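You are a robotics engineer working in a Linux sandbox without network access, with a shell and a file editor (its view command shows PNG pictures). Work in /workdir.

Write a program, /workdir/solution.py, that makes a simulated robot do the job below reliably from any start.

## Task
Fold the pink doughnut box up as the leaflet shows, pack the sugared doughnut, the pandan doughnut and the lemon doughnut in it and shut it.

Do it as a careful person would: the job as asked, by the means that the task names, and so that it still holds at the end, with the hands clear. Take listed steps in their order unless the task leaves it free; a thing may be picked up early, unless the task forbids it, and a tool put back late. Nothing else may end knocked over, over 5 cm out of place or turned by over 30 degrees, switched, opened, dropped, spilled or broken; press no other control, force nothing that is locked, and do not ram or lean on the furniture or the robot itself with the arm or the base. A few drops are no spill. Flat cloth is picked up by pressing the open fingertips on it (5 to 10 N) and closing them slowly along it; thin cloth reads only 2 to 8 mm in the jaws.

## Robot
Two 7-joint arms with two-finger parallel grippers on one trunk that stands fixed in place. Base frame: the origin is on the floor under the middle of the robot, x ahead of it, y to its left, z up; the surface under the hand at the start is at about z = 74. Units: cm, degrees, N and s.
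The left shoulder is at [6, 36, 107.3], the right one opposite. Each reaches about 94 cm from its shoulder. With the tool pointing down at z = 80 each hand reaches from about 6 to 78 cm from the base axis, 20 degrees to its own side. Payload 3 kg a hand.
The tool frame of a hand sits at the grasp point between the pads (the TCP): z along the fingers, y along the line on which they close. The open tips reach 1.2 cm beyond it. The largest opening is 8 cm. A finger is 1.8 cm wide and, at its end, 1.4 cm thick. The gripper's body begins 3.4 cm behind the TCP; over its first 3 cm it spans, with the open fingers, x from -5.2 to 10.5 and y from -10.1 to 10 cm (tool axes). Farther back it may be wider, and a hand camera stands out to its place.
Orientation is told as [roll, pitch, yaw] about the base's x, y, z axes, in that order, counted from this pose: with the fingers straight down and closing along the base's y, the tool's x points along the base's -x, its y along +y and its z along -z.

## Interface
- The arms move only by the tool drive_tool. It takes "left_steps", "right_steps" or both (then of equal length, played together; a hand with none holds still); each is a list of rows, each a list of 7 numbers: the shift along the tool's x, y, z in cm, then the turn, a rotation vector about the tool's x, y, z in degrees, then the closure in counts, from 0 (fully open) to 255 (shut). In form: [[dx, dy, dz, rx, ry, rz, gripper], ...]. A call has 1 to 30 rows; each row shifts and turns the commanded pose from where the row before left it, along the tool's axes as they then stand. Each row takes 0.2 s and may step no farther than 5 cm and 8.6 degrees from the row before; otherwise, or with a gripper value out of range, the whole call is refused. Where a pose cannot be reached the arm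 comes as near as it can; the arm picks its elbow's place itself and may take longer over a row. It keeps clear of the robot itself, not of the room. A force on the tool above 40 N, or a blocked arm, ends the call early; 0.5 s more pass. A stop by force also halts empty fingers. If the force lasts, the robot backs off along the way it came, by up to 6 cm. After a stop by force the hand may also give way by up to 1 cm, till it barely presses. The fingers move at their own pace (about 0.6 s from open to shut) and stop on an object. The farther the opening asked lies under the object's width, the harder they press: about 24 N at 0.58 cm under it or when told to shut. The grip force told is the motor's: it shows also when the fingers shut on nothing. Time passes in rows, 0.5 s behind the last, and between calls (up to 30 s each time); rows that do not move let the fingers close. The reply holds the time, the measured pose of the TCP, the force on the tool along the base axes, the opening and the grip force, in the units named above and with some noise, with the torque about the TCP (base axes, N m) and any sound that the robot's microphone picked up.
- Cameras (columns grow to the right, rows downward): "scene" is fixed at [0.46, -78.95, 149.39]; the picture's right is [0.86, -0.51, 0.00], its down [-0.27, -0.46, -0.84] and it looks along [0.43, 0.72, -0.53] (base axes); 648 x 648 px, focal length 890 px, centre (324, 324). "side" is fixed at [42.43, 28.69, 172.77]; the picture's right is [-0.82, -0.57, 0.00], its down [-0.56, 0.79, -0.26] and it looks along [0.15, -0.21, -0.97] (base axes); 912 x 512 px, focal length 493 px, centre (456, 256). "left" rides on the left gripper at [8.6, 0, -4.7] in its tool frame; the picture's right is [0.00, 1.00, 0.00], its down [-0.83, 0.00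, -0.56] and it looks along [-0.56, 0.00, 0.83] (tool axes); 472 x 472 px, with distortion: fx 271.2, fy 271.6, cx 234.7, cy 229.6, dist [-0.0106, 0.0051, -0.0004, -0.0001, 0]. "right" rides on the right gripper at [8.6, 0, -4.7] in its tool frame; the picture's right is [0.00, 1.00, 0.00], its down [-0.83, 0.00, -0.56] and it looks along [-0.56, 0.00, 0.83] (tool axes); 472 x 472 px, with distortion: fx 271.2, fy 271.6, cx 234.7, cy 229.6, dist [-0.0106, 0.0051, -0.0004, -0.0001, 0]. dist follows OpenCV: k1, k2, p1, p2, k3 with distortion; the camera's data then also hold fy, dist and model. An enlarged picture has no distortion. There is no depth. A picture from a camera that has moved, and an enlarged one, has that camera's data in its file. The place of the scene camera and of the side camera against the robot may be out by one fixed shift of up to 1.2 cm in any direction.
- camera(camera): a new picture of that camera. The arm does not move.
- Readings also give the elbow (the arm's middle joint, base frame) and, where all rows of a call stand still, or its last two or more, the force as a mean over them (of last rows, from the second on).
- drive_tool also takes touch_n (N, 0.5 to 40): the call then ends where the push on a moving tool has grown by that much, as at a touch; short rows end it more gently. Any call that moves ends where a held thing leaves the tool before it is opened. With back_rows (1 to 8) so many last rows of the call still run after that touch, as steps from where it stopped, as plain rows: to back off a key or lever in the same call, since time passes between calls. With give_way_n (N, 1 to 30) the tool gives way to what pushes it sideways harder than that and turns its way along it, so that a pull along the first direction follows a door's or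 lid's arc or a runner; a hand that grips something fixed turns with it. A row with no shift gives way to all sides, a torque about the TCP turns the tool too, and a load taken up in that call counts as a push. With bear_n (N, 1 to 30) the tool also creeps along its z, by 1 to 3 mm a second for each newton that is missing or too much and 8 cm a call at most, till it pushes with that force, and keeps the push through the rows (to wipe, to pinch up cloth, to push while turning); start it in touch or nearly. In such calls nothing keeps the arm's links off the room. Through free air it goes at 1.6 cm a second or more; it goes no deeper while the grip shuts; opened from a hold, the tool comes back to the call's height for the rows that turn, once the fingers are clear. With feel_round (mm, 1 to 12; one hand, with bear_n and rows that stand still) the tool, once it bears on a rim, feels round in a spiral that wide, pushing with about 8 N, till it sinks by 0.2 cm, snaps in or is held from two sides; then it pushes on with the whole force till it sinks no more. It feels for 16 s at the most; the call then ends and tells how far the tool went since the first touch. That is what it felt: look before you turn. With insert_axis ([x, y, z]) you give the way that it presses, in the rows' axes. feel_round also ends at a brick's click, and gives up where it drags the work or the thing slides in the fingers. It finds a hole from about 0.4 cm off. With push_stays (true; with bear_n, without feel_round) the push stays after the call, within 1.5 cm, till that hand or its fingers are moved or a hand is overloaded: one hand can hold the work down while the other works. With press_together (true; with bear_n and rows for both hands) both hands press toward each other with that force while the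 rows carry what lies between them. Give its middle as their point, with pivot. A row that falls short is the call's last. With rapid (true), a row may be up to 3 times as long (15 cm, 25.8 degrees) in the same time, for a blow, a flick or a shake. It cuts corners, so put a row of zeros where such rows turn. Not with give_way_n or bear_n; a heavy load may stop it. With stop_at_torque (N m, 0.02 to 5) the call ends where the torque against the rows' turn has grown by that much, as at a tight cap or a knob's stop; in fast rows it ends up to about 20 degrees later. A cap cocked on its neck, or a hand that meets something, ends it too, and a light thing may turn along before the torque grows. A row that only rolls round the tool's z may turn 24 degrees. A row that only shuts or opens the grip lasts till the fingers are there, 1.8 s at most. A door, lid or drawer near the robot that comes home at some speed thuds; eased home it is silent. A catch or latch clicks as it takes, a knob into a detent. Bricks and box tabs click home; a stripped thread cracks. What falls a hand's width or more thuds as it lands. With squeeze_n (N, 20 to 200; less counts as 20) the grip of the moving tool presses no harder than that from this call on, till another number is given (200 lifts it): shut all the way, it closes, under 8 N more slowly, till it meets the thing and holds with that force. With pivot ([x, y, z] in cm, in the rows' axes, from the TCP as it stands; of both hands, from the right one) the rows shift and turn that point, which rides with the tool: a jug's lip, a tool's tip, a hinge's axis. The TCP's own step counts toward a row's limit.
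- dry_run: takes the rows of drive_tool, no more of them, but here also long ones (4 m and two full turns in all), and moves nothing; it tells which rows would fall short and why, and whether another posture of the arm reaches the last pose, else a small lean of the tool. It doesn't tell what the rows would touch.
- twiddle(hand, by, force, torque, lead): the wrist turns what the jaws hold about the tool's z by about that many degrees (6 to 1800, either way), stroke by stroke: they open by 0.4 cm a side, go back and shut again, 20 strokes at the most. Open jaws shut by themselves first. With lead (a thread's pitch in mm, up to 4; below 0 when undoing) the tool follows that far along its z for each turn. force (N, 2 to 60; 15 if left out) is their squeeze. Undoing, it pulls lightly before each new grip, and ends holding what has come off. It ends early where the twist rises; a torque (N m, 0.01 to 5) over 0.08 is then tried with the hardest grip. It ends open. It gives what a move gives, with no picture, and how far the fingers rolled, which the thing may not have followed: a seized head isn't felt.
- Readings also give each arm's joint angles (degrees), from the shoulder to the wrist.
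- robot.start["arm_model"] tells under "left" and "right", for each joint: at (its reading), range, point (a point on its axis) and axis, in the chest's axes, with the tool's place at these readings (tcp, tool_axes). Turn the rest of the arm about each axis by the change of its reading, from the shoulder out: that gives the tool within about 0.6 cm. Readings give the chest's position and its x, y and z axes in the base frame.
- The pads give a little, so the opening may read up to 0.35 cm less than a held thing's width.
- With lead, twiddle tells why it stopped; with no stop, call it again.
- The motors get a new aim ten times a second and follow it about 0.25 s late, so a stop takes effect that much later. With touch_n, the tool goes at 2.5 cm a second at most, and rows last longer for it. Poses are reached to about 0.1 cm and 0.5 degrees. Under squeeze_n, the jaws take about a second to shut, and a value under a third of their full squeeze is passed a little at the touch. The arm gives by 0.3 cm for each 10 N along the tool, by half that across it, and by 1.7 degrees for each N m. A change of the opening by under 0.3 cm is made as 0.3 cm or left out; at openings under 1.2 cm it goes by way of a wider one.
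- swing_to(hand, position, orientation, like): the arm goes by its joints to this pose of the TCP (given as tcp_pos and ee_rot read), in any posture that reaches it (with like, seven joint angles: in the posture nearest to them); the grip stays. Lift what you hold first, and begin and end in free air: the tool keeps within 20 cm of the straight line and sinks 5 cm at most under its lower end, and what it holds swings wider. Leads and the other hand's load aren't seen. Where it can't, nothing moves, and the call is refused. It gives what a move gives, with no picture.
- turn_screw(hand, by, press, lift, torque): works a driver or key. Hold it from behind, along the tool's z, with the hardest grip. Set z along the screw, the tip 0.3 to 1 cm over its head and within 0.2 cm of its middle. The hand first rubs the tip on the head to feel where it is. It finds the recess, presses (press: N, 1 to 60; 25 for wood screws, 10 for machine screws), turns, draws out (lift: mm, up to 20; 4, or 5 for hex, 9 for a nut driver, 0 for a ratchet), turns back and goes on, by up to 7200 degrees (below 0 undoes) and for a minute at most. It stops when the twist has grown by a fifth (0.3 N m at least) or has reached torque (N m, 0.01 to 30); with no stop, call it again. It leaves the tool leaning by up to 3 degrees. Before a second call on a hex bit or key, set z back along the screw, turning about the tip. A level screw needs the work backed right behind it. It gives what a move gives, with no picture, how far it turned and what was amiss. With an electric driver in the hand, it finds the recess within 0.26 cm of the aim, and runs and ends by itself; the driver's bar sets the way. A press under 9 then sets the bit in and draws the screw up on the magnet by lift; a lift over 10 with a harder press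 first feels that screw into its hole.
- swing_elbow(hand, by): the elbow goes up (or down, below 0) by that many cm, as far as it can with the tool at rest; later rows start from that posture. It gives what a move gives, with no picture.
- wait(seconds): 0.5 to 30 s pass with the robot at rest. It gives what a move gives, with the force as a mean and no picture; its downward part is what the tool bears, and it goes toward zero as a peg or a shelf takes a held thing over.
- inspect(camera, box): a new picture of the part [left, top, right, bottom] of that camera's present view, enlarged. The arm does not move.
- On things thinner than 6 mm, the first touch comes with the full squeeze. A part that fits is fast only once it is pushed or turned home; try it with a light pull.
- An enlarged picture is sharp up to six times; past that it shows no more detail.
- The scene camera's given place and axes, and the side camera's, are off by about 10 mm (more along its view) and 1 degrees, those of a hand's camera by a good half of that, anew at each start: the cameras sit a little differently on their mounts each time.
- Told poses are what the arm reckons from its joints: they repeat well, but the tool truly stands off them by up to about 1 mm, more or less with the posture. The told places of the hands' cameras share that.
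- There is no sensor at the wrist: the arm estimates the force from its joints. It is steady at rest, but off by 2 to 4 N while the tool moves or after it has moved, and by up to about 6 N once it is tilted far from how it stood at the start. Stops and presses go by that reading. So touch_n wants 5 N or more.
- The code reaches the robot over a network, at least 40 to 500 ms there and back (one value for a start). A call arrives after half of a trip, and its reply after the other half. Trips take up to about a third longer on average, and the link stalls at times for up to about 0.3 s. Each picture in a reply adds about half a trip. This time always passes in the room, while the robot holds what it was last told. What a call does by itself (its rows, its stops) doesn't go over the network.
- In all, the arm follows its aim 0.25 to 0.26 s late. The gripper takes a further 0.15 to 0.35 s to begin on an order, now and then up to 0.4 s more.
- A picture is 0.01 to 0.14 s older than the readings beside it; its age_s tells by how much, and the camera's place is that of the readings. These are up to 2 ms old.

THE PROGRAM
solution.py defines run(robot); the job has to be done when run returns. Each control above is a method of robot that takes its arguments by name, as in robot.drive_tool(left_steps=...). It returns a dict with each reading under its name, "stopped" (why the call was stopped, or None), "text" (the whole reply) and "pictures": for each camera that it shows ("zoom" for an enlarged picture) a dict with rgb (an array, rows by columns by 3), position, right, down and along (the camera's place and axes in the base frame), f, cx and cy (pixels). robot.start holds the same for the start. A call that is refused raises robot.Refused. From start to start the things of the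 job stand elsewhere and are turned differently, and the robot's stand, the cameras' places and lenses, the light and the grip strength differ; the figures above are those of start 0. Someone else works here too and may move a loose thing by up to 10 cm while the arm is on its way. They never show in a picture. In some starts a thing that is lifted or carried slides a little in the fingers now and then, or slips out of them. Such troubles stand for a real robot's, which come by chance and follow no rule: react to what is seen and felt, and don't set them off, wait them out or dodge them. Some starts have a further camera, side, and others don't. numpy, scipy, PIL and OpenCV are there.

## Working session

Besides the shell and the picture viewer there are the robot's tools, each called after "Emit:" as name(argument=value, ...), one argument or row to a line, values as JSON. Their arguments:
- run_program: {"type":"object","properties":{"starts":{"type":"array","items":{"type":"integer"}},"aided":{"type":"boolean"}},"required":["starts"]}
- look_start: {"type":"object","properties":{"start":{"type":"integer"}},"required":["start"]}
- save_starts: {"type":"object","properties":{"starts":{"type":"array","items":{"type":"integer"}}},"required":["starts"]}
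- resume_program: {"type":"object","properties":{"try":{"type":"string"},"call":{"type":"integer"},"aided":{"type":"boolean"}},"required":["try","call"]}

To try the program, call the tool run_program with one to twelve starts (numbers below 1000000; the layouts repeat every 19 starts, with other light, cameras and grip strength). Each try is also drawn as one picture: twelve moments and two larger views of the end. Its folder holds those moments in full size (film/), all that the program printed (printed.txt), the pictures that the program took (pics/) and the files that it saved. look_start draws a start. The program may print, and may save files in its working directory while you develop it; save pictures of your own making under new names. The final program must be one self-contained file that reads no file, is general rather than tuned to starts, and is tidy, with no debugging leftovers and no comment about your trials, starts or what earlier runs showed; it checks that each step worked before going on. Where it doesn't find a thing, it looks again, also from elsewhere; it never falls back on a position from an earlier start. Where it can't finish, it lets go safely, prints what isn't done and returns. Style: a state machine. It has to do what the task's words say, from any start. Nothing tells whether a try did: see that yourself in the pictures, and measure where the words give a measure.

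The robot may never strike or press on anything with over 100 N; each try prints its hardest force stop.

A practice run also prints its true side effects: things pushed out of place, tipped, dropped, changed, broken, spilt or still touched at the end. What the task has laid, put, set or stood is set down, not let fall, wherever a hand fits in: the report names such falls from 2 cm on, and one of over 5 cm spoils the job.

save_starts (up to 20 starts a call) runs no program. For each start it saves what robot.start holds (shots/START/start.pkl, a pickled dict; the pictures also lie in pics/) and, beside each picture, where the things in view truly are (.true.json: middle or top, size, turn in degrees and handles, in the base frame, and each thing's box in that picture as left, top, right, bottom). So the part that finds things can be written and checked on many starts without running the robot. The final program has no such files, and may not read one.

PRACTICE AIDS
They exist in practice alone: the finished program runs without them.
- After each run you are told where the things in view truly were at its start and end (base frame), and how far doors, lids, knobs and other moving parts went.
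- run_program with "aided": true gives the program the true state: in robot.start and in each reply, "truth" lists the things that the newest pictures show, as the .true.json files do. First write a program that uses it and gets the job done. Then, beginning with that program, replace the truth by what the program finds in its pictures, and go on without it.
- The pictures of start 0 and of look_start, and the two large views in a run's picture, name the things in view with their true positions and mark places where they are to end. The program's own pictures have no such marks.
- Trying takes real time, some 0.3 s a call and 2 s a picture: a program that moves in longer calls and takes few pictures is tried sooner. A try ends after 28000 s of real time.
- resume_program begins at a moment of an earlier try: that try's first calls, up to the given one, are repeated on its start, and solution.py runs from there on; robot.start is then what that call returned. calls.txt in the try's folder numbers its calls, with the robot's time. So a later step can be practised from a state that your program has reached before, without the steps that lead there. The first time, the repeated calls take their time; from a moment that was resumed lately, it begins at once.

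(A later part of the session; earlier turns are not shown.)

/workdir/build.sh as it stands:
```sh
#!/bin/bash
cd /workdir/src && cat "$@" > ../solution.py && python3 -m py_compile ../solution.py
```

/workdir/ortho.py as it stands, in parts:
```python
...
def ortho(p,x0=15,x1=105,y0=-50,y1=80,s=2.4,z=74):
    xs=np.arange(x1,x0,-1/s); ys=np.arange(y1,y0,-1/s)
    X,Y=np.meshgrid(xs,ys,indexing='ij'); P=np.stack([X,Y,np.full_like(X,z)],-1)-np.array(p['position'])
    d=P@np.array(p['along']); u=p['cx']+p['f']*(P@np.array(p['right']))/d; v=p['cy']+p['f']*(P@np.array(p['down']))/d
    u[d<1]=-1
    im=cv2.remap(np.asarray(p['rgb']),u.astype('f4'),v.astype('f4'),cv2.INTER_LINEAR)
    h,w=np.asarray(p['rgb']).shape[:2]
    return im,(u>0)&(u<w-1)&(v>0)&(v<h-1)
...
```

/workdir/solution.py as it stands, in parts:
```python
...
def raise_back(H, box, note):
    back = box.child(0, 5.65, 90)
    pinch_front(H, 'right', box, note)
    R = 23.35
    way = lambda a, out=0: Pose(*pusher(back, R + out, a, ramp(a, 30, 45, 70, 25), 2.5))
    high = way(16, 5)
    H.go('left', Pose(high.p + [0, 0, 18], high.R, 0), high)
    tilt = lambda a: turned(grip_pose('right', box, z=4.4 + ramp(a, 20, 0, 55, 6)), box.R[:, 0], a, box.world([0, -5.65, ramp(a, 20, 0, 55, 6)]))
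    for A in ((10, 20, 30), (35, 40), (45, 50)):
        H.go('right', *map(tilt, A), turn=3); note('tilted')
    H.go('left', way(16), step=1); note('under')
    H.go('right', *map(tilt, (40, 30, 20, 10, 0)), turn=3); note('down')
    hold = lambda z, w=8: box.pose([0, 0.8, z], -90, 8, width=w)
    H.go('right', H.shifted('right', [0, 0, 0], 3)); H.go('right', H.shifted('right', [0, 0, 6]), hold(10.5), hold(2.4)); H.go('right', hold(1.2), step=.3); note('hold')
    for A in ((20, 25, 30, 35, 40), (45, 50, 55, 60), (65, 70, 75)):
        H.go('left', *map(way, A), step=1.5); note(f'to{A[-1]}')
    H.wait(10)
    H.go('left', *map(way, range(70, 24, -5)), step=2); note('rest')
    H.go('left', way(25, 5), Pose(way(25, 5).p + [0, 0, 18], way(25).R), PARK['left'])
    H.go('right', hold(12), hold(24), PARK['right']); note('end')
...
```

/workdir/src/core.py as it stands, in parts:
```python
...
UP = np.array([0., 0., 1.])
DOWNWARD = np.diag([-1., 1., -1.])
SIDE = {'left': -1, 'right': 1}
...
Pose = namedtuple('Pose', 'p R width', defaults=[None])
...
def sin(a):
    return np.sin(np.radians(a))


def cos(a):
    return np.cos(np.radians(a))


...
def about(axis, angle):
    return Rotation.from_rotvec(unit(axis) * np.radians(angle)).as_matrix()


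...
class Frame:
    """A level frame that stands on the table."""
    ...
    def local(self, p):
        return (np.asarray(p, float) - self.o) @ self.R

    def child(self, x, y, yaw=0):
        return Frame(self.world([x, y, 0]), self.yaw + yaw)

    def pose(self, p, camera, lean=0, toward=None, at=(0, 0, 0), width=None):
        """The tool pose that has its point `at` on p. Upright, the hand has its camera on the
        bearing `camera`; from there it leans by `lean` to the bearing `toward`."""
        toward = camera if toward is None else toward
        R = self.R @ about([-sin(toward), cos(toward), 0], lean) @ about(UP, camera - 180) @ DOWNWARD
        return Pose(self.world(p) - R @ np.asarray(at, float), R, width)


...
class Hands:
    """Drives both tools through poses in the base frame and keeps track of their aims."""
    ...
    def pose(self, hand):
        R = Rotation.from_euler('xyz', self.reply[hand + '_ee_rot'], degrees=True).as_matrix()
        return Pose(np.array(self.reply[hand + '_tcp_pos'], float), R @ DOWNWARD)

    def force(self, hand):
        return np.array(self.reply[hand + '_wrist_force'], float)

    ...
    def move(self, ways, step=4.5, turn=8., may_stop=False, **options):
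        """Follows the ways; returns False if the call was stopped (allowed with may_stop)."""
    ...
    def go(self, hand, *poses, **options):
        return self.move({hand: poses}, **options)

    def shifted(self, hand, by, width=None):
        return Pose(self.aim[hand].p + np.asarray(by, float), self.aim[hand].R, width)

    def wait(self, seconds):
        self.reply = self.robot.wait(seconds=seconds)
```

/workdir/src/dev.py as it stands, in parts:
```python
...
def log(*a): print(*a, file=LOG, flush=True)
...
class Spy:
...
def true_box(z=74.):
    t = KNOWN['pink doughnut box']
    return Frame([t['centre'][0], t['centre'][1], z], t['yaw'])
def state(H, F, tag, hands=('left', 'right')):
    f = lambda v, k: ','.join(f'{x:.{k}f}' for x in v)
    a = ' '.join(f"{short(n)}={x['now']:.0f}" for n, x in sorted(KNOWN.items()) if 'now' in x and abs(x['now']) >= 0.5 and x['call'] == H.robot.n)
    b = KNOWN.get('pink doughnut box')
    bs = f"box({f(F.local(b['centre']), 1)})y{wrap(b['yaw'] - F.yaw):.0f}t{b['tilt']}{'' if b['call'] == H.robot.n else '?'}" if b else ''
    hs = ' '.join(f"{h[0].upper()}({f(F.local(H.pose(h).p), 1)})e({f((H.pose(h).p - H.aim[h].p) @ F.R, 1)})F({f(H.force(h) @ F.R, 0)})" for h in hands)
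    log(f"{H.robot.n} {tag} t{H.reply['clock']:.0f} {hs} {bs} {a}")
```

```bash
cd /workdir; cat > /tmp/edge.py <<'E'
import sys; sys.path.insert(0,'/workdir')
from ortho import *
for s in range(19):
    st=pickle.load(open(f'/workdir/shots/{s}/start.pkl','rb')); out=[]
    for c in ('side','scene'):
        im,m=ortho(st['pictures'][c],x0=10,x1=130,y0=-60,y1=100,s=2)
        f=im.astype(float); g=(f[...,1]>f[...,0]*1.12)&(f[...,1]>f[...,2]*1.03)&m&(f[...,1]>50)
        g=cv2.morphologyEx(g.astype('u1'),cv2.MORPH_OPEN,np.ones((5,5)))>0
        xs=130-np.arange(g.shape[0])/2; ys=100-np.arange(g.shape[1])/2
        P=np.array([(xs[np.nonzero(g[:,j])[0][-1]],ys[j]) for j in range(g.shape[1]) if g[:,j].any()])
        best=max(((np.abs(P[:,0]-k*P[:,1]-x0)<.6).sum(),x0,k) for k in np.arange(-.2,.2,.01) for x0 in np.arange(15,50,.5))
        out.append(f"{c} x0={best[1]:.1f} ang={np.degrees(best[2]):.1f} n={best[0]} ymax={P[:,1].max():.0f}")
    print(s,' | '.join(out))
E
python3 /tmp/edge.py
```

```text
0 side x0=30.0 ang=-0.6 n=133 ymax=93 | scene x0=30.0 ang=0.0 n=145 ymax=100
1 side x0=23.5 ang=0.0 n=286 ymax=98 | scene x0=25.0 ang=0.0 n=231 ymax=64Traceback (most recent call last):
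  File "/tmp/edge.py", line 11, in <module>
    best=max(((np.abs(P[:,0]-k*P[:,1]-x0)<.6).sum(),x0,k) for k in np.arange(-.2,.2,.01) for x0 in np.arange(15,50,.5))
  File "/tmp/edge.py", line 11, in <genexpr>
    best=max(((np.abs(P[:,0]-k*P[:,1]-x0)<.6).sum(),x0,k) for k in np.arange(-.2,.2,.01) for x0 in np.arange(15,50,.5))
                      ~^^^^^
IndexError: too many indices for array: array is 1-dimensional, but 2 were indexed
```

```bash
cd /workdir; python3 - <<'E'
s=open('/tmp/edge.py').read()
s=s.replace("g=(f[...,1]>f[...,0]*1.12)&(f[...,1]>f[...,2]*1.03)&m&(f[...,1]>50)","c_=f/(f.sum(-1,keepdims=True)+1); gr=c_[...,1]-c_[...,0]; ref=np.median(c_[m&(gr>np.percentile(gr[m],70))],0); g=(np.abs(c_-ref).sum(-1)<.035)&m&(f[...,1]>50)")
open('/tmp/edge.py','w').write(s)
E
python3 /tmp/edge.py
```

```text
0 side x0=30.0 ang=0.0 n=136 ymax=93 | scene x0=29.0 ang=1.1 n=157 ymax=100
1 side x0=23.5 ang=-0.6 n=286 ymax=98 | scene x0=25.0 ang=0.0 n=231 ymax=64
2 side x0=25.5 ang=0.0 n=127 ymax=90 | scene x0=25.5 ang=0.0 n=197 ymax=62
3 side x0=25.0 ang=0.0 n=162 ymax=100 | scene x0=24.5 ang=0.0 n=92 ymax=69
4 side x0=23.5 ang=0.0 n=111 ymax=100 | scene x0=23.0 ang=0.0 n=120 ymax=100
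5 side x0=30.0 ang=0.0 n=130 ymax=100 | scene x0=28.0 ang=0.0 n=188 ymax=78
6 side x0=31.0 ang=0.6 n=198 ymax=100 | scene x0=29.0 ang=-0.6 n=232 ymax=72
7 side x0=30.0 ang=0.0 n=116 ymax=88 | scene x0=28.0 ang=-0.6 n=240 ymax=78
8 side x0=24.5 ang=0.0 n=162 ymax=91 | scene x0=24.5 ang=0.6 n=228 ymax=72
9 side x0=39.5 ang=0.0 n=126 ymax=98 | scene x0=42.0 ang=0.0 n=116 ymax=64
10 side x0=36.0 ang=0.0 n=120 ymax=100 | scene x0=33.5 ang=0.0 n=173 ymax=100
11 side x0=33.5 ang=0.0 n=212 ymax=100 | scene x0=33.5 ang=1.1 n=223 ymax=78
12 side x0=23.5 ang=-0.6 n=201 ymax=100 | scene x0=26.0 ang=0.0 n=128 ymax=70
13 side x0=25.5 ang=-0.6 n=269 ymax=92 | scene x0=25.5 ang=-0.6 n=192 ymax=94
14 side x0=29.5 ang=0.0 n=209 ymax=99 | scene x0=28.5 ang=0.6 n=230 ymax=100
15 side x0=30.5 ang=0.0 n=135 ymax=62 | scene x0=28.0 ang=0.0 n=115 ymax=96
16 side x0=26.0 ang=0.0 n=220 ymax=100 | scene x0=23.5 ang=0.0 n=123 ymax=76
17 side x0=30.0 ang=0.0 n=196 ymax=100 | scene x0=31.0 ang=0.6 n=177 ymax=72
18 side x0=30.5 ang=0.0 n=221 ymax=100 | scene x0=30.5 ang=0.0 n=260 ymax=81
```

```bash
cd /workdir; cat > src/steps.py <<'E'

# ---------------------------------------------------------------- folding
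TIP = 1.25
HALF = 0.125
PARK = {'left': Pose(np.array([48., 45, 104]), DOWNWARD), 'right': Pose(np.array([48., -20, 104]), DOWNWARD)}


def ramp(a, *knots):
    return float(np.interp(a, knots[0::2], knots[1::2]))


def raised(pose, by):
    return Pose(pose.p + UP * by, pose.R, pose.width)


def turned(pose, axis, angle, centre):
    Q = about(axis, angle)
    return Pose(centre + Q @ (pose.p - centre), Q @ pose.R, pose.width)


def underside(r, a, y=0.):
    """The point at radius r on the outer face of a panel that stands at angle a, in its hinge's frame."""
    return [r * cos(a) + HALF * sin(a), y, HALF + r * sin(a) - HALF * cos(a)]


def pusher(hinge, reach, a, lean, overlap):
    """Shut fingers behind a panel of that reach: its edge lies on their flank, later their tip on its face."""
    if a < 90 - lean:
        return hinge.pose(underside(reach, a), 0, lean, at=(-0.88, 0, TIP - overlap), width=0)
    return hinge.pose(underside(reach - overlap, a), 0, lean, at=(-0.88, 0, TIP), width=0)


class Lift:
    """Walks the shut fingertips down the cut edge of a flat panel, corner by corner, till it lies on their flank."""
    HALF, STEP = 1.38, 0.55
    YAW, ROLL = np.degrees(np.arcsin([0.2 / HALF, STEP / 2 / HALF]))

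    def __init__(self, hinge, reach, push):
        self.hinge, self.reach, self.push = hinge, reach, push

    def corner(self, k, x, z, yaw, roll, lean=0, up=0):
        return self.hinge.pose([x, k * self.HALF, z], yaw, np.hypot(roll, lean), np.degrees(np.arctan2(-roll, lean)),
                               at=(-0.88, -k * self.HALF, TIP - up), width=0)

    def ready(self):
        return self.corner(1, self.reach + 1, 2.5, self.YAW, 0)

    def walk(self, H, hand, note):
        far, near = self.reach + .6, self.reach - self.push
        H.go(hand, self.corner(1, far, .4, self.YAW, 0), step=.4)
        H.go(hand, self.corner(1, far, -.03, self.YAW, 0), self.corner(1, near, -.03, self.YAW, 0), step=0.15); note('push')
        H.go(hand, self.corner(1, near, self.STEP + .2, self.YAW, self.ROLL), step=0.2); note('corner')
        H.go(hand, self.corner(1, near, self.STEP + .2, 0, self.ROLL), self.corner(-1, near, .2, -self.YAW, self.ROLL), turn=3); note('walk')

    def at(self, height, push=None, overlap=STEP, most=42):
        x = np.sqrt(self.reach ** 2 - height ** 2) - (self.push if push is None else push)
        k = ramp(height, .9, 1, 1.8, 0)
        lean = min(most, ramp(height, .8, 0, 2.6, 27, 5.2, 42))
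        return self.corner(-1, x, height + .2, -self.YAW * k, self.ROLL * k, lean, overlap)


def grip_pose(hand, box, x=0., z=3.9, width=0, lean=0):
    return box.pose([x, -5.7, z], 180 if hand == 'left' else 0, lean, width=width)


def pinch_front(H, hand, box, note, x=0., press=0., lean=0):
    g = lambda z, w: grip_pose(hand, box, x, z, w, lean)
    H.go(hand, g(26, 4), g(9, 4))
    H.go(hand, g(3.9 + press, 4), g(3.9 + press, 0), step=1.5)
    if press:
        H.go(hand, g(3.9 + press, 0), g(3.9, 0), step=.2)
    note('pinch')


def drag(H, hand, goals, note, x=0.):
    H.go(hand, *[grip_pose(hand, F, x) for F in goals], step=1.5, turn=5); note('dragged')


def let_go(H, hand, park=True):
    H.go(hand, H.shifted(hand, [0, 0, 0], 3)); H.go(hand, H.shifted(hand, [0, 0, 6]), H.shifted(hand, [0, 0, 22]), *[PARK[hand]] * park)


def raise_back(H, box, note):
    back = box.child(2, 5.65, 90)
    R = 23.35
    lift = Lift(back, R, .8)
    H.go('left', raised(lift.ready(), 20), lift.ready())
    lift.walk(H, 'left', note)
    for A in ((.8, 1, 1.3, 1.6, 2), (2.4, 2.8, 3.4, 4), (4.6, 5.2, 6, 7)):
        H.go('left', *[lift.at(h, ramp(h, 4, .8, 7, 1.3)) for h in A]); note(f'h{A[-1]}')
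    hold = lambda z: box.pose([21, 0, z], 0, 10, width=8)
    H.go('right', H.shifted('right', [0, 0, 0], 3)); note('open')
    H.go('right', H.shifted('right', [0, 0, 7]), raised(hold(2.4), 11), hold(2.6)); H.go('right', hold(1.2), step=.3); note('hold')
    way = lambda a: pusher(back, R, a, ramp(a, 25, 42, 70, 25, 120, 15), ramp(a, 40, 2.4, 90, 3.5))
    for A in ((25, 30, 35, 40), (45, 50, 55, 60, 65, 70, 75), (80, 85, 90, 95, 100, 105, 110), (115, 120, 125, 130, 135, 140), (144, 148)):
        H.go('left', *map(way, A), step=1.5); note(f'to{A[-1]}')
    for _ in range(3): H.wait(30)
    note('held')
    H.go('left', *map(way, range(140, 64, -5)), step=2); note('rest')
    H.go('left', raised(way(65), 8), raised(way(65), 14))
    H.go('right', hold(12), hold(28), PARK['right']); H.go('left', raised(PARK['left'], 4)); note('end')
E
cat > src/exp.py <<'E'
def run(robot):
    H = Hands(Spy(robot)); box = true_box()
    note = lambda tag: state(H, box, tag)
    pinch_front(H, 'right', box, note)
    path = [Frame([41, 20, 74], y) for y in np.linspace(box.yaw, -45, 6)]; box = path[-1]
    drag(H, 'right', path, note)
    raise_back(H, box, note)
E
./build.sh core.py dev.py steps.py exp.py
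```

```text
(no output)
```

Emit:
resume_program(
  try="runs/024_start5",
  call=38,
  aided=true,
)

```text
start 5: the program crashed; ended at 233 s after 17 calls; force stops 0; side effects: donut box flap is still touched; donut box right inner is still touched; picture: runs/026_start5/film.png
truly, at the start (base frame, cm): pink doughnut box middle [43.1, 25.9, 74.1], turned -90.0 degrees; sugared doughnut middle [41.5, -21.7, 76.3], turned -46.0 degrees; pink doughnut box inside top [43.5, 25.9, 74.3], turned -90.0 degrees; pandan doughnut middle [47.8, -15.5, 76.3], turned -46.0 degrees; lemon doughnut middle [54.1, -9.4, 76.3], turned -46.0 degrees; pink doughnut box front wall middle [34.2, 25.8, 74.1], turned to 0.0 degrees (shut 90.0, open 0.0); pink doughnut box back wall middle [52.0, 25.9, 74.1], turned to -0.0 degrees (shut 90.0, open 0.0); pink doughnut box left outer wall middle [43.0, 40.0, 74.1], turned to -0.0 degrees (shut 90.0, open 0.0); serving board middle [47.8, -15.5, 74.6], turned -46.0 degrees; pink doughnut box left front ear middle [34.3, 38.8, 74.1], turned to -0.0 degrees (shut 90.0, open 0.0); pink doughnut box left back ear middle [51.8, 38.9, 74.1], turned to 0.0 degrees (shut 90.0, open 0.0); pink doughnut box left wall top middle [43.0, 43.5, 74.1], turned to 0.0 degrees (shut 90.0, open 0.0); pink doughnut box right outer wall middle [43.2, 11.8, 74.1], turned to -0.0 degrees (shut 90.0, open 0.0); pink doughnut box left inner wall middle [43.0, 47.1, 74.1], turned to 0.0 degrees (shut 90.0, open 0.0); pink doughnut box right front ear middle [34.4, 12.8, 74.1], turned to -0.0 degrees (shut 90.0, open 0.0); pink doughnut box lid middle [60.7, 25.9, 74.1], turned to -0.0 degrees (shut 90.0, open 0.0)
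truly, at the end (base frame, cm): pink doughnut box middle [40.1, 19.2, 74.2], turned -44.0 degrees; pink doughnut box inside top [40.4, 19.5, 74.3], turned -44.0 degrees; pandan doughnut middle [47.8, -15.5, 76.3], turned -46.0 degrees; lemon doughnut middle [54.1, -9.4, 76.3], turned -46.0 degrees; pink doughnut box right inner wall middle [55.4, 4.5, 74.1], turned to 0.3 degrees (shut 90.0, open 0.0); pink doughnut box tuck flap middle [41.1, 20.2, 93.9], turned to 2.8 degrees (shut 90.0, open 0.0); pink doughnut box right wall top middle [52.9, 6.9, 74.1], turned to -0.3 degrees (shut 90.0, open 0.0); pink doughnut box right outer wall middle [50.3, 9.4, 74.2], turned to -0.0 degrees (shut 90.0, open 0.0); pink doughnut box lid middle [42.8, 21.9, 85.9], turned to 13.1 degrees (shut 90.0, open 0.0); pink doughnut box right back ear middle [53.3, 14.1, 77.3], turned to 0.4 degrees (shut 90.0, open 0.0); pink doughnut box right front ear middle [44.5, 5.4, 77.2], turned to -29.3 degrees (shut 90.0, open 0.0); pink doughnut box right lid wing middle [51.5, 13.6, 85.9], turned to 0.2 degrees (shut 90.0, open 0.0); pink doughnut box left lid wing middle [34.1, 30.3, 85.9], turned to 0.2 degrees (shut 90.0, open 0.0); pink doughnut box back wall middle [43.9, 23.2, 77.4], turned to 92.8 degrees (shut 90.0, open 0.0); pink doughnut box front wall middle [36.2, 15.1, 77.4], turned to 89.1 degrees (shut 90.0, open 0.0); serving board middle [47.8, -15.5, 74.6], turned -46.0 degrees
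truly, parts that move: pink doughnut box front wall turns from 90 (shut) to 0 (open) degrees: 0 at the start, 0 to 100.1 on the way, 89.1 at the end; pink doughnut box back wall turns from 90 (shut) to 0 (open) degrees: -0 at the start, -0 to 92.8 on the way, 92.8 at the end; pink doughnut box left outer wall turns from 90 (shut) to 0 (open) degrees: -0 at the start, -0 to 0.2 on the way, 0.1 at the end; pink doughnut box left front ear turns from 90 (shut) to 0 (open) degrees: -0 at the start, -29.6 to -0 on the way, -29.6 at the end; pink doughnut box left back ear turns from 90 (shut) to 0 (open) degrees: 0 at the start, 0 to 0.3 on the way, 0.3 at the end; pink doughnut box left wall top turns from 90 (shut) to 0 (open) degrees: 0 at the start, 0 to 0 on the way, -0 at the end; pink doughnut box right outer wall turns from 90 (shut) to 0 (open) degrees: -0 at the start, -1.2 to 0.4 on the way, -0 at the end; pink doughnut box left inner wall turns from 90 (shut) to 0 (open) degrees: 0 at the start, 0 to 0 on the way, 0 at the end
Traceback (most recent call last):
  File "solution.py", line 274, in run
    raise_back(H, box, note)
    ~~~~~~~~~~^^^^^^^^^^^^^^
  File "solution.py", line 262, in raise_back
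    H.go('left', *map(way, A), step=1.5); note(f'to{A[-1]}')
    ~~~~^^^^^^^^^^^^^^^^^^^^^^^^^^^^^^^^
  File "solution.py", line 127, in go
    return self.move({hand: poses}, **options)
           ~~~~~~~~~^^^^^^^^^^^^^^^^^^^^^^^^^^
  File "solution.py", line 116, in move
    raise Trouble(self.reply['stopped'] or 'a pose is out of reach')
<run_path>.Trouble: a pose is out of reach
```

```bash
cd /workdir; ./lg
```

```text
2 pinch t193 L(1.4,27.2,30.0)e(-0.0,-0.0,-0.0)F(-1,2,1) R(0.1,-5.7,3.8)e(0.1,0.0,-0.1)F(-1,0,-1) box(0.1,-0.1,0.2)y0t0 front=90 LfrontE=-30 RbackE=0 RfrontE=-30
3 dragged t196 L(-12.8,22.6,30.0)e(0.0,-0.0,-0.0)F(-2,1,1) R(0.1,-5.6,3.8)e(0.1,0.1,-0.1)F(0,-0,1) box(0.1,0.1,0.2)y0t0 front=90 LfrontE=-30 RfrontE=-30
6 push t207 L(1.9,29.6,1.3)e(0.1,0.3,0.1)F(-2,9,1) R(0.1,-5.8,3.8)e(0.1,-0.1,-0.1)F(-2,-7,3) box(0.1,-0.4,0.2)y0t0 front=92 LfrontE=-30 RfrontE=-30
7 corner t209 L(2.2,29.6,1.8)e(0.1,0.3,0.1)F(-3,8,1) R(0.1,-5.9,3.8)e(0.1,-0.2,-0.1)F(-4,-6,4) box(0.0,-0.4,0.2)y0t0 back=1 front=92 LfrontE=-30 lid=1 RfrontE=-30
8 walk t211 L(2.5,29.5,1.8)e(0.1,0.3,0.1)F(-1,7,-0) R(0.0,-5.9,3.8)e(0.0,-0.2,-0.1)F(-2,-7,2) box(0.0,-0.4,0.2)y0t0 back=1 front=92 LfrontE=-30 lid=1 RfrontE=-30
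9 h2 t213 L(2.1,29.5,2.8)e(0.1,0.3,0.2)F(-3,10,-0) R(0.0,-5.9,3.8)e(0.0,-0.2,-0.1)F(-0,-9,5) box(0.0,-0.4,0.2)y0t0 back=3 front=92 LfrontE=-30 lid=4 RfrontE=-30
10 h4 t214 L(2.1,29.1,4.4)e(0.1,0.1,0.2)F(-3,5,2) R(0.1,-5.7,3.8)e(0.1,-0.0,-0.1)F(-1,-2,2) box(0.1,-0.2,0.3)y0t1 back=5 front=93 LfrontE=-30 lid=6 RfrontE=-30 tuck=2
11 h7 t216 L(2.1,27.7,7.1)e(0.1,-0.0,-0.0)F(-3,1,-2) R(0.1,-5.6,3.8)e(0.1,0.1,-0.1)F(0,0,-1) box(0.1,-0.1,1.1)y0t10 back=4 front=100 LfrontE=-30 lid=3 RfrontE=-30 tuck=2
12 open t218 L(2.1,27.7,7.1)e(0.1,-0.0,-0.0)F(-2,0,-2) R(0.1,-5.6,3.8)e(0.1,0.1,-0.1)F(0,1,-1) box(0.1,-0.1,1.3)y0t11 back=2 front=89 LfrontE=-30 lid=3 RfrontE=-30 tuck=2
14 hold t223 L(2.1,27.7,7.1)e(0.1,-0.1,-0.0)F(-2,-0,-2) R(21.1,0.2,1.7)e(0.1,0.2,0.5)F(-2,-4,13) box(-0.0,-1.0,0.8)y1t2 back=11 front=89 lid=8 RfrontE=-29 Rinner=2 Router=-1 Rtop=1 tuck=2
15 to40 t225 L(2.0,23.6,13.6)e(0.0,-0.1,0.0)F(-2,0,-2) R(21.1,0.2,1.7)e(0.1,0.2,0.5)F(-0,-3,11) box(-0.1,-1.1,0.2)y1t0 back=26 front=89 lid=14 RfrontE=-29 Rinner=0 tuck=5
16 to75 t229 L(2.0,12.2,20.3)e(0.0,-0.1,-0.0)F(-2,1,1) R(21.1,0.1,1.7)e(0.1,0.1,0.5)F(-0,-3,12) box(-0.1,-1.2,0.2)y1t0 back=61 front=89 lid=15 RfrontE=-29 tuck=3
   ! 17 left hand out of reach, approached as far as the arm can: row 13 (row 13: the arm would meet the other arm; short by 0.9 cm and 1.0 degrees)
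```

```bash
cd /workdir; python3 - <<'E'
s=open('src/steps.py').read()
s=s.replace("back = box.child(2, 5.65, 90)","back = box.child(0, 5.65, 90)")
s=s.replace("way = lambda a: pusher(back, R, a,","way = lambda a: pusher(back.child(0, ramp(a, 50, 0, 95, 5.5)), R, a,")
open('src/steps.py','w').write(s)
E
./build.sh core.py dev.py steps.py exp.py
```

```text
(no output)
```

Emit:
resume_program(
  try="runs/024_start5",
  call=38,
  aided=true,
)

```text
start 5: the program ran to its end; ended at 346 s after 26 calls; force stops 0; side effects: none; picture: runs/027_start5/film.png
truly, at the start (base frame, cm): pink doughnut box middle [43.1, 25.9, 74.1], turned -90.0 degrees; sugared doughnut middle [41.5, -21.7, 76.3], turned -46.0 degrees; pink doughnut box inside top [43.5, 25.9, 74.3], turned -90.0 degrees; pandan doughnut middle [47.8, -15.5, 76.3], turned -46.0 degrees; lemon doughnut middle [54.1, -9.4, 76.3], turned -46.0 degrees; pink doughnut box front wall middle [34.2, 25.8, 74.1], turned to 0.0 degrees (shut 90.0, open 0.0); pink doughnut box back wall middle [52.0, 25.9, 74.1], turned to -0.0 degrees (shut 90.0, open 0.0); pink doughnut box left outer wall middle [43.0, 40.0, 74.1], turned to -0.0 degrees (shut 90.0, open 0.0); serving board middle [47.8, -15.5, 74.6], turned -46.0 degrees; pink doughnut box left front ear middle [34.3, 38.8, 74.1], turned to -0.0 degrees (shut 90.0, open 0.0); pink doughnut box left back ear middle [51.8, 38.9, 74.1], turned to 0.0 degrees (shut 90.0, open 0.0); pink doughnut box left wall top middle [43.0, 43.5, 74.1], turned to 0.0 degrees (shut 90.0, open 0.0); pink doughnut box right outer wall middle [43.2, 11.8, 74.1], turned to -0.0 degrees (shut 90.0, open 0.0); pink doughnut box left inner wall middle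 [43.0, 47.1, 74.1], turned to 0.0 degrees (shut 90.0, open 0.0); pink doughnut box right front ear middle [34.4, 12.8, 74.1], turned to -0.0 degrees (shut 90.0, open 0.0); pink doughnut box lid middle [60.7, 25.9, 74.1], turned to -0.0 degrees (shut 90.0, open 0.0)
truly, at the end (base frame, cm): pink doughnut box middle [41.1, 16.9, 74.2], turned -40.0 degrees; sugared doughnut middle [41.5, -21.7, 76.3], turned -46.0 degrees; pink doughnut box inside top [41.4, 17.2, 74.3], turned -40.0 degrees; pandan doughnut middle [47.8, -15.5, 76.3], turned -46.0 degrees; lemon doughnut middle [54.1, -9.4, 76.3], turned -46.0 degrees; serving board middle [47.8, -15.5, 74.6], turned -46.0 degrees; pink doughnut box left lid wing middle [43.3, 38.2, 74.2], turned to 1.2 degrees (shut 90.0, open 0.0); pink doughnut box right front ear middle [46.3, 3.4, 77.2], turned to -29.4 degrees (shut 90.0, open 0.0); pink doughnut box tuck flap middle [58.0, 36.7, 74.2], turned to 0.9 degrees (shut 90.0, open 0.0); pink doughnut box lid middle [52.6, 30.3, 74.2], turned to -0.1 degrees (shut 90.0, open 0.0); pink doughnut box left back ear middle [36.9, 32.0, 74.2], turned to 0.2 degrees (shut 90.0, open 0.0); pink doughnut box right inner wall middle [57.3, 3.1, 74.2], turned to 0.3 degrees (shut 90.0, open 0.0); pink doughnut box right wall top middle [54.6, 5.4, 74.2], turned to -0.3 degrees (shut 90.0, open 0.0); pink doughnut box back wall middle [46.9, 23.7, 74.2], turned to 0.1 degrees (shut 90.0, open 0.0); pink doughnut box right outer wall middle [51.9, 7.7, 74.2], turned to 0.0 degrees (shut 90.0, open 0.0); pink doughnut box left outer wall middle [30.4, 26.0, 74.2], turned to 0.1 degrees (shut 90.0, open 0.0)
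truly, parts that move: pink doughnut box front wall turns from 90 (shut) to 0 (open) degrees: 0 at the start, 0 to 96.1 on the way, 89 at the end; pink doughnut box back wall turns from 90 (shut) to 0 (open) degrees: -0 at the start, -0.4 to 6.6 on the way, 0.1 at the end; pink doughnut box left outer wall turns from 90 (shut) to 0 (open) degrees: -0 at the start, -0 to 0.2 on the way, 0.1 at the end; pink doughnut box left front ear turns from 90 (shut) to 0 (open) degrees: -0 at the start, -29.6 to -0 on the way, -29.4 at the end; pink doughnut box left back ear turns from 90 (shut) to 0 (open) degrees: 0 at the start, 0 to 0.3 on the way, 0.2 at the end; pink doughnut box left wall top turns from 90 (shut) to 0 (open) degrees: 0 at the start, -0.3 to 0 on the way, -0.3 at the end; pink doughnut box right outer wall turns from 90 (shut) to 0 (open) degrees: -0 at the start, -0 to 0.3 on the way, 0 at the end; pink doughnut box left inner wall turns from 90 (shut) to 0 (open) degrees: 0 at the start, -0.3 to 0 on the way, -0.2 at the end
```

```bash
cd /workdir; ./lg | tail -12
```

```text
10 h4 t214 L(0.1,29.0,4.4)e(0.1,0.1,0.1)F(-4,3,0) R(0.1,-5.7,3.8)e(0.1,-0.0,-0.1)F(-1,-3,-1) box(0.1,-0.2,0.3)y0t2 back=5 front=93 LfrontE=-30 lid=5 RfrontE=-30 tuck=2
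11 h7 t216 L(0.0,27.9,7.3)e(0.0,0.2,0.1)F(-2,7,-0) R(0.1,-5.7,3.8)e(0.1,-0.0,-0.1)F(-0,-5,2) box(0.1,-0.2,0.6)y0t5 back=7 front=96 LfrontE=-30 lid=8 RfrontE=-30 tuck=2
12 open t218 L(0.1,27.6,7.2)e(0.1,-0.1,0.0)F(-2,1,-1) R(0.1,-5.6,3.8)e(0.1,0.1,-0.1)F(0,-0,1) box(0.1,-0.8,1.2)y0t10 back=2 front=93 LfrontE=-30 lid=2 RfrontE=-30 tuck=2
14 hold t222 L(0.1,27.6,7.2)e(0.1,-0.1,0.0)F(-1,0,-1) R(21.1,0.1,1.7)e(0.1,0.1,0.5)F(-1,-5,14) box(2.3,-2.1,0.2)y5t0 front=89 Lwing=1 RfrontE=-30 tuck=1
15 to40 t225 L(0.0,23.5,13.6)e(0.0,-0.1,-0.0)F(-2,-0,-1) R(21.1,0.1,1.7)e(0.1,0.1,0.5)F(-1,-3,13) box(2.3,-2.1,0.2)y5t0 front=89 Lwing=1 RfrontE=-30 tuck=1
16 to75 t229 L(-3.1,12.2,20.3)e(-0.0,-0.1,-0.0)F(-3,-1,0) R(21.1,0.2,1.7)e(0.1,0.2,0.5)F(-1,-3,12) box(2.3,-2.1,0.2)y5t0 front=89 Lwing=1 RfrontE=-30
17 to110 t232 L(-5.6,0.1,19.7)e(-0.1,-0.1,-0.1)F(-2,1,0) R(21.1,0.2,1.7)e(0.1,0.2,0.5)F(-1,-3,13) box(2.3,-2.1,0.2)y5t0 front=89 LfrontE=-30 RfrontE=-30 Rinner=0
18 to140 t236 L(-5.6,-8.4,13.9)e(-0.1,-0.1,-0.0)F(-2,0,1) R(21.1,0.2,1.7)e(0.1,0.2,0.5)F(-0,-3,13) box(2.3,-2.1,0.2)y5t0 front=89 LfrontE=-30 RfrontE=-30 Rinner=0
19 to148 t237 L(-5.6,-10.0,11.7)e(-0.1,-0.0,-0.1)F(-4,-0,-1) R(21.2,0.2,1.7)e(0.2,0.2,0.5)F(-1,-2,12) box(2.3,-2.1,0.2)y5t0 front=89 LfrontE=-30 RfrontE=-30 Rinner=0
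22 held t330 L(-5.6,-10.0,11.7)e(-0.1,-0.1,-0.1)F(-4,-0,-0) R(21.2,0.2,1.7)e(0.2,0.2,0.5)F(-1,-1,12) box(2.3,-2.1,0.2)y5t0 front=89 LfrontE=-29 RfrontE=-29 Rinner=0
23 rest t334 L(-1.8,15.7,19.3)e(0.0,-0.0,-0.0)F(-2,-1,-1) R(21.2,0.2,1.7)e(0.2,0.2,0.5)F(-1,-2,13) box(2.3,-2.1,0.2)y5t0 front=89 Lwing=1 RfrontE=-29 Rinner=0 tuck=1
26 end t346 L(-12.8,22.5,34.0)e(-0.0,-0.1,0.0)F(-2,0,1) R(33.2,-23.3,29.9)e(0.0,-0.0,-0.1)F(1,-0,0) box(2.3,-2.1,0.2)y5t0 Lwing=1 RfrontE=-29 tuck=1
```

```bash
cd /workdir; python3 - <<'E'
s=open('src/steps.py').read()
s=s[:s.index('def raise_back(')]
s+='''def raise_back(H, box, note):
    back = box.child(0, 5.65, 90)
    R = 23.35
    lift = Lift(back, R, .65)
    inside = lambda z: box.pose([0, 0.8, z], -90, 8, width=8)
    H.go('right', H.shifted('right', [0, 0, 0], 3))
    H.move({'right': [H.shifted('right', [0, 0, 7]), inside(11), inside(2.4)], 'left': [raised(lift.ready(), 20), raised(lift.ready(), 8), lift.ready()]})
    H.go('right', inside(1.2), step=.3); note('hold')
    lift.walk(H, 'left', note)
    for A in ((.8, 1, 1.3, 1.6, 2), (2.4, 2.8, 3.4, 4), (5, 6, 7, 8.5, 10)):
        H.go('left', *[lift.at(h, most=27) for h in A]); note(f'h{A[-1]}')
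    way = lambda a: pusher(back.child(0, ramp(a, 75, 0, 100, 5.5)), R - ramp(a, 40, .65, 60, 0), a, ramp(a, 70, 27, 120, 15), ramp(a, 35, .55, 70, 3))
    for A in ((30, 35, 40), (45, 50, 55, 60), (65, 70, 75)):
        H.go('left', *map(way, A), step=1.5); note(f'to{A[-1]}')
    H.wait(10)
    way = lambda a: pusher(back.child(0, ramp(a, 70, 0, 100, 5.5)), R, a, ramp(a, 70, 27, 120, 15), 3)
    H.go('left', *map(way, (70, 60, 50)), step=1.5); note('eased')
    hold = lambda z: box.pose([21, 0, z], 0, 10, width=8)
    H.go('right', inside(3), box.pose([0, -1, 11], -90, 8), raised(hold(2.4), 11), hold(2.6)); H.go('right', hold(1.2), step=.3); note('hold')
    for A in ((55, 60, 65, 70, 75), (80, 85, 90, 95, 100, 105, 110), (115, 120, 125, 130, 135, 140), (144, 148), (152,)):
        H.go('left', *map(way, A), step=1.5); note(f'to{A[-1]}')
    for _ in range(3): H.wait(30)
    note('held')
    H.go('left', *map(way, range(140, 64, -5)), step=2); note('rest')
    H.go('left', raised(way(65), 8), raised(way(65), 14))
    H.go('right', hold(12), hold(28), PARK['right']); H.go('left', raised(PARK['left'], 4)); note('end')
'''
open('src/steps.py','w').write(s)
E
./build.sh core.py dev.py steps.py exp.py
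```

```text
(no output)
```

Emit:
resume_program(
  try="runs/024_start5",
  call=38,
  aided=true,
)

```text
start 5: the program crashed; ended at 215 s after 10 calls; force stops 1, the hardest at 40 N; side effects: donut box is still touched; picture: runs/028_start5/film.png
truly, at the start (base frame, cm): pink doughnut box middle [43.1, 25.9, 74.1], turned -90.0 degrees; sugared doughnut middle [41.5, -21.7, 76.3], turned -46.0 degrees; pink doughnut box inside top [43.5, 25.9, 74.3], turned -90.0 degrees; pandan doughnut middle [47.8, -15.5, 76.3], turned -46.0 degrees; lemon doughnut middle [54.1, -9.4, 76.3], turned -46.0 degrees; pink doughnut box front wall middle [34.2, 25.8, 74.1], turned to 0.0 degrees (shut 90.0, open 0.0); pink doughnut box back wall middle [52.0, 25.9, 74.1], turned to -0.0 degrees (shut 90.0, open 0.0); pink doughnut box left outer wall middle [43.0, 40.0, 74.1], turned to -0.0 degrees (shut 90.0, open 0.0); serving board middle [47.8, -15.5, 74.6], turned -46.0 degrees; pink doughnut box left front ear middle [34.3, 38.8, 74.1], turned to -0.0 degrees (shut 90.0, open 0.0); pink doughnut box left back ear middle [51.8, 38.9, 74.1], turned to 0.0 degrees (shut 90.0, open 0.0); pink doughnut box left wall top middle [43.0, 43.5, 74.1], turned to 0.0 degrees (shut 90.0, open 0.0); pink doughnut box right outer wall middle [43.2, 11.8, 74.1], turned to -0.0 degrees (shut 90.0, open 0.0); pink doughnut box left inner wall middle [43.0, 47.1, 74.1], turned to 0.0 degrees (shut 90.0, open 0.0); pink doughnut box right front ear middle [34.4, 12.8, 74.1], turned to -0.0 degrees (shut 90.0, open 0.0); pink doughnut box lid middle [60.7, 25.9, 74.1], turned to -0.0 degrees (shut 90.0, open 0.0)
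truly, at the end (base frame, cm): pink doughnut box middle [40.7, 19.6, 74.2], turned -45.0 degrees; pink doughnut box inside top [41.0, 19.9, 74.3], turned -45.0 degrees; pandan doughnut middle [47.8, -15.5, 76.3], turned -46.0 degrees; lemon doughnut middle [54.1, -9.4, 76.3], turned -46.0 degrees; pink doughnut box tuck flap middle [59.1, 38.0, 74.2], turned to -0.0 degrees (shut 90.0, open 0.0); pink doughnut box front wall middle [36.7, 15.6, 77.4], turned to 89.3 degrees (shut 90.0, open 0.0); pink doughnut box back wall middle [47.0, 25.9, 74.2], turned to -0.0 degrees (shut 90.0, open 0.0); pink doughnut box lid middle [53.2, 32.1, 74.2], turned to 0.2 degrees (shut 90.0, open 0.0); pink doughnut box right outer wall middle [50.7, 9.6, 74.2], turned to 0.1 degrees (shut 90.0, open 0.0); pink doughnut box left outer wall middle [30.7, 29.5, 74.2], turned to 0.1 degrees (shut 90.0, open 0.0); pink doughnut box right back ear middle [56.1, 16.6, 74.2], turned to 0.5 degrees (shut 90.0, open 0.0); pink doughnut box left back ear middle [37.7, 35.0, 74.2], turned to 0.4 degrees (shut 90.0, open 0.0); pink doughnut box right front ear middle [44.8, 5.7, 77.2], turned to -29.6 degrees (shut 90.0, open 0.0); pink doughnut box right lid wing middle [61.8, 23.5, 74.2], turned to 0.2 degrees (shut 90.0, open 0.0); pink doughnut box left lid wing middle [44.6, 40.6, 74.2], turned to 0.2 degrees (shut 90.0, open 0.0); pink doughnut box right wall top middle [53.3, 7.1, 74.2], turned to -0.1 degrees (shut 90.0, open 0.0)
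truly, parts that move: pink doughnut box front wall turns from 90 (shut) to 0 (open) degrees: 0 at the start, 0 to 90 on the way, 89.3 at the end; pink doughnut box back wall turns from 90 (shut) to 0 (open) degrees: -0 at the start, -0 to 0.8 on the way, -0 at the end; pink doughnut box left outer wall turns from 90 (shut) to 0 (open) degrees: -0 at the start, -0 to 0.2 on the way, 0.1 at the end; pink doughnut box left front ear turns from 90 (shut) to 0 (open) degrees: -0 at the start, -29.6 to -0 on the way, -29.6 at the end; pink doughnut box left back ear turns from 90 (shut) to 0 (open) degrees: 0 at the start, 0 to 0.4 on the way, 0.4 at the end; pink doughnut box left wall top turns from 90 (shut) to 0 (open) degrees: 0 at the start, 0 to 0 on the way, -0 at the end; pink doughnut box right outer wall turns from 90 (shut) to 0 (open) degrees: -0 at the start, -0 to 0.3 on the way, 0.1 at the end; pink doughnut box left inner wall turns from 90 (shut) to 0 (open) degrees: 0 at the start, -0.1 to 0 on the way, -0.1 at the end
Traceback (most recent call last):
  File "solution.py", line 281, in run
    raise_back(H, box, note)
    ~~~~~~~~~~^^^^^^^^^^^^^^
  File "solution.py", line 257, in raise_back
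    lift.walk(H, 'left', note)
    ~~~~~~~~~^^^^^^^^^^^^^^^^^
  File "solution.py", line 219, in walk
    H.go(hand, self.corner(1, near, self.STEP + .2, 0, self.ROLL), self.corner(-1, near, .2, -self.YAW, self.ROLL), turn=3); note('walk')
    ~~~~^^^^^^^^^^^^^^^^^^^^^^^^^^^^^^^^^^^^^^^^^^^^^^^^^^^^^^^^^^^^^^^^^^^^^^^^^^^^^^^^^^^^^^^^^^^^^^^^^^^^^^^^^^^^^^^^^^^
  File "solution.py", line 127, in go
    return self.move({hand: poses}, **options)
           ~~~~~~~~~^^^^^^^^^^^^^^^^^^^^^^^^^^
  File "solution.py", line 116, in move
    raise Trouble(self.reply['stopped'] or 'a pose is out of reach')
<run_path>.Trouble: stopped in row 5 (right hand): the force on the tool passed its limit at 40 N (the readings are from after the stop); the commanded pose is now the measured one
```

```bash
cd /workdir; ./lg | tail -22
```

```text
2 pinch t193 L(1.4,27.2,30.0)e(-0.0,-0.0,-0.0)F(-1,1,1) R(0.1,-5.7,3.8)e(0.1,-0.0,-0.1)F(-1,0,-0) box(0.1,-0.1,0.2)y0t0 front=90 LfrontE=-30 RbackE=0 RfrontE=-30
3 dragged t196 L(-12.8,22.6,30.0)e(0.0,-0.0,-0.0)F(-1,-0,1) R(0.1,-5.6,3.8)e(0.1,0.1,-0.1)F(-0,0,0) box(0.0,0.0,0.2)y0t0 front=90 LfrontE=-30 RfrontE=-30
6 hold t206 L(-0.0,31.1,3.9)e(0.1,-0.0,0.1)F(-3,-0,-1) R(0.1,0.9,1.7)e(0.1,0.1,0.5)F(-1,-3,12) box(0.1,0.1,0.1)y0t0 front=90 LfrontE=-30 RfrontE=-30
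8 push t212 L(-0.1,29.9,1.3)e(0.1,0.4,0.1)F(-2,10,1) R(0.1,0.9,1.7)e(0.1,0.1,0.5)F(-0,-5,13) box(0.1,-0.1,0.1)y0t0 front=90 LfrontE=-30 RbackE=0 RfrontE=-30
9 corner t213 L(0.1,29.7,1.8)e(-0.0,0.2,0.1)F(-3,8,1) R(0.1,0.8,1.7)e(0.1,0.0,0.5)F(-1,-5,12) box(0.1,-0.3,0.1)y0t0 back=1 front=89 LfrontE=-30 lid=1 RbackE=0 RfrontE=-30
   ! 10 stopped in row 5 (right hand): the force on the tool passed its limit at 40 N (the readings are from after the stop); the commanded pose is now the measured one
```

```bash
cd /workdir; cat > src/exp.py <<'E'
def run(robot):
    H = Hands(Spy(robot)); box = true_box()
    H.move({h: [PARK[h]] for h in SIDE})
    first = True
    for lean, roll, w, where in ((8, 0, 8, 0), (25, 0, 8, 0), (25, 0, 0, 0), (18, 14, 0, 0), (0, 0, 8, 0), (8, 0, 8, 17.5), (25, 0, 8, 17.5), (18, 14, 0, 17.5), (3, 0, 8, 0), (16, 0, 8, 0)):
        out = []
        for rep in range(8):
            box = true_box(); k = (-1) ** rep
            P = lambda x, y, z: box.pose([x, where + y, z], 180, np.hypot(lean, roll), 180 + np.degrees(np.arctan2(roll, lean)), at=(.88 if lean else 0, 1.38 if roll else 0, TIP), width=w)
            x0 = (rep - 3.5) * .8
            if first: H.go('left', P(x0, 0, 15))
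            first = False
            H.go('left', P(x0, 0, 1.5), P(x0, 0, .7))
            try:
                H.go('left', P(x0, 0, .4), P(x0, 0, -.35), step=.25); f = H.force('left')[2]
            except Trouble: out.append('P'); continue
            ok = H.go('left', P(x0 + k * 1.0 * (rep % 4 > 1), k * 1.5, -.35), step=.15, may_stop=True)
            out.append(f"{f:.0f}" + ('' if ok else 'X' + H.reply['stopped'].split()[3]))
            H.go('left', H.shifted('left', [0, 0, 1.5]))
        log(lean, roll, w, where, ' '.join(out))
E
./build.sh core.py dev.py steps.py exp.py
```

```text
(no output)
```

Emit:
run_program(
  starts=[13],
  aided=true,
)

```text
start 13: the program ran to its end; ended at 422 s after 314 calls; force stops 58, the hardest at 66 N; side effects: none; picture: runs/029_start13/film.png
truly, at the start (base frame, cm): pink doughnut box middle [43.2, 23.1, 74.1], turned -99.0 degrees; sugared doughnut middle [35.0, -21.2, 76.3], turned -118.0 degrees; pink doughnut box inside top [43.6, 23.0, 74.3], turned -99.0 degrees; pandan doughnut middle [42.8, -25.2, 76.3], turned -118.0 degrees; lemon doughnut middle [50.6, -29.3, 76.3], turned -118.0 degrees; pink doughnut box left lid wing middle [62.6, 32.2, 74.1], turned to 0.0 degrees (shut 90.0, open 0.0); pink doughnut box lid middle [60.7, 20.2, 74.1], turned to -0.0 degrees (shut 90.0, open 0.0); pink doughnut box left back ear middle [54.0, 34.5, 74.1], turned to 0.0 degrees (shut 90.0, open 0.0); pink doughnut box back wall middle [52.0, 21.6, 74.1], turned to -0.0 degrees (shut 90.0, open 0.0); pink doughnut box tuck flap middle [68.9, 18.9, 74.1], turned to -0.0 degrees (shut 90.0, open 0.0); pink doughnut box left outer wall middle [45.5, 37.0, 74.1], turned to -0.0 degrees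 (shut 90.0, open 0.0); pink doughnut box left wall top middle [46.1, 40.5, 74.1], turned to 0.0 degrees (shut 90.0, open 0.0); pink doughnut box right lid wing middle [58.7, 8.3, 74.1], turned to 0.0 degrees (shut 90.0, open 0.0); pink doughnut box left inner wall middle [46.7, 44.0, 74.1], turned to 0.0 degrees (shut 90.0, open 0.0); pink doughnut box right back ear middle [49.8, 8.8, 74.1], turned to 0.0 degrees (shut 90.0, open 0.0); leaflet middle [87.6, 21.4, 87.3], turned -89.0 degrees
truly, at the end (base frame, cm): pink doughnut box middle [35.4, 31.7, 74.1], turned -97.0 degrees; sugared doughnut middle [35.0, -21.2, 76.3], turned -118.0 degrees; pink doughnut box inside top [35.8, 31.7, 74.3], turned -97.0 degrees; pandan doughnut middle [42.8, -25.2, 76.3], turned -118.0 degrees; lemon doughnut middle [50.6, -29.3, 76.3], turned -118.0 degrees; pink doughnut box front wall middle [26.6, 32.7, 74.2], turned to 0.2 degrees (shut 90.0, open 0.0); pink doughnut box back wall middle [44.3, 30.6, 74.2], turned to 0.0 degrees (shut 90.0, open 0.0); pink doughnut box right outer wall middle [33.8, 17.7, 74.2], turned to 0.0 degrees (shut 90.0, open 0.0); pink doughnut box right front ear middle [25.2, 19.8, 74.2], turned to 0.0 degrees (shut 90.0, open 0.0); pink doughnut box right back ear middle [42.6, 17.8, 74.2], turned to 0.3 degrees (shut 90.0, open 0.0); pink doughnut box right wall top middle [33.4, 14.1, 74.2], turned to -0.0 degrees (shut 90.0, open 0.0); pink doughnut box left outer wall middle [37.1, 45.7, 74.2], turned to 0.0 degrees (shut 90.0, open 0.0); pink doughnut box right inner wall middle [32.9, 10.6, 74.2], turned to 0.0 degrees (shut 90.0, open 0.0); pink doughnut box lid middle [53.0, 29.6, 74.1], turned to -0.0 degrees (shut 90.0, open 0.0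); pink doughnut box left front ear middle [28.3, 45.6, 74.2], turned to 0.0 degrees (shut 90.0, open 0.0); pink doughnut box left back ear middle [45.7, 43.6, 74.2], turned to 0.3 degrees (shut 90.0, open 0.0)
truly, parts that move: pink doughnut box left lid wing turns from 90 (shut) to 0 (open) degrees: 0 at the start, 0 to 0.4 on the way, 0.4 at the end; pink doughnut box lid turns from 90 (shut) to 0 (open) degrees: -0 at the start, -0.1 to 0.1 on the way, -0 at the end; pink doughnut box left back ear turns from 90 (shut) to 0 (open) degrees: 0 at the start, 0 to 0.4 on the way, 0.3 at the end; pink doughnut box back wall turns from 90 (shut) to 0 (open) degrees: -0 at the start, -0.1 to -0 on the way, 0 at the end; pink doughnut box tuck flap turns from 90 (shut) to 0 (open) degrees: -0 at the start, -0 to 0.4 on the way, 0.4 at the end; pink doughnut box left outer wall turns from 90 (shut) to 0 (open) degrees: -0 at the start, -0 to 0.3 on the way, 0 at the end; pink doughnut box left wall top turns from 90 (shut) to 0 (open) degrees: 0 at the start, 0 to 0 on the way, -0 at the end; pink doughnut box right lid wing turns from 90 (shut) to 0 (open) degrees: 0 at the start, 0 to 0.4 on the way, 0.4 at the end
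```

```bash
cd /workdir; ./lg | grep -v '!'
```

```text
8 0 8 0 19X3 19 18X6 19X13 20X3 18 18X5 19X13
25 0 8 0 20X3 23X5 23X3 24X11 24X3 23X5 24X4 20X7
25 0 0 0 25X4 23X6 21X4 24X13 24X4 24X6 24X3 24X7
18 14 0 0 36X4 38X10 P P 38X2 38X10 38X4 37X3
0 0 8 0 32X5 28X5 25X5 24X7 24X5 26X5 23X5 23X9
8 0 8 17.5 15 16 15 15 16 14 16 15
25 0 8 17.5 18 18 17 18 22 22 20 20
18 14 0 17.5 33X4 31 34X5 33 34X5 32 32X7 35
3 0 8 0 P P 36X6 34X4 38X6 37X4 28X5 30X5
16 0 8 0 26X5 22X8 22X4 25X6 22X5 22X7 24X5 22X5
```

```bash
cd /workdir; cat > src/exp.py <<'E'
def run(robot):
    H = Hands(Spy(robot)); box = true_box()
    H.move({h: [PARK[h]] for h in SIDE})
    first = True
    for lean, w, X, Y, z in ((20, 0, 0, 0, 0), (20, 0, 0, 0, -.12), (20, 0, 0, 17.5, -.2), (20, 0, 0, 8.9, -.2), (20, 0, 0, -8.5, -.2), (20, 0, 14, 0, -.2), (20, 0, -7, 0, -.2), (20, 0, 7, 3, -.2), (20, 0, 21, 0, -.2)):
        out = []
        for rep in range(6):
            box = true_box(); k = (-1) ** rep
            P = lambda x, y, z: box.pose([X + x, Y + y, z], 180, lean, at=(.88, 0, TIP), width=w)
            if first: H.go('left', P(0, 0, 15))
            first = False
            H.go('left', P(0, 0, 1.5), P(0, 0, .7))
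            try:
                H.go('left', P(0, 0, .4), P(0, 0, z), step=.25); f = H.force('left')[2]
            except Trouble: out.append('P'); continue
            ok = H.go('left', P(0, k * 1.3, z), step=.15, may_stop=True)
            out.append(f"{f:.0f}" + (f"/{H.force('left')[2]:.0f},{abs((H.force('left') @ box.R)[1]):.0f}" if ok else 'X' + H.reply['stopped'].split()[3]) + f"m{abs(box.local(true_box().o)[1]):.1f}")
            H.go('left', H.shifted('left', [0, 0, 1.5]))
        log(X, Y, z, ' '.join(out))
E
./build.sh core.py dev.py steps.py exp.py
```

```text
(no output)
```

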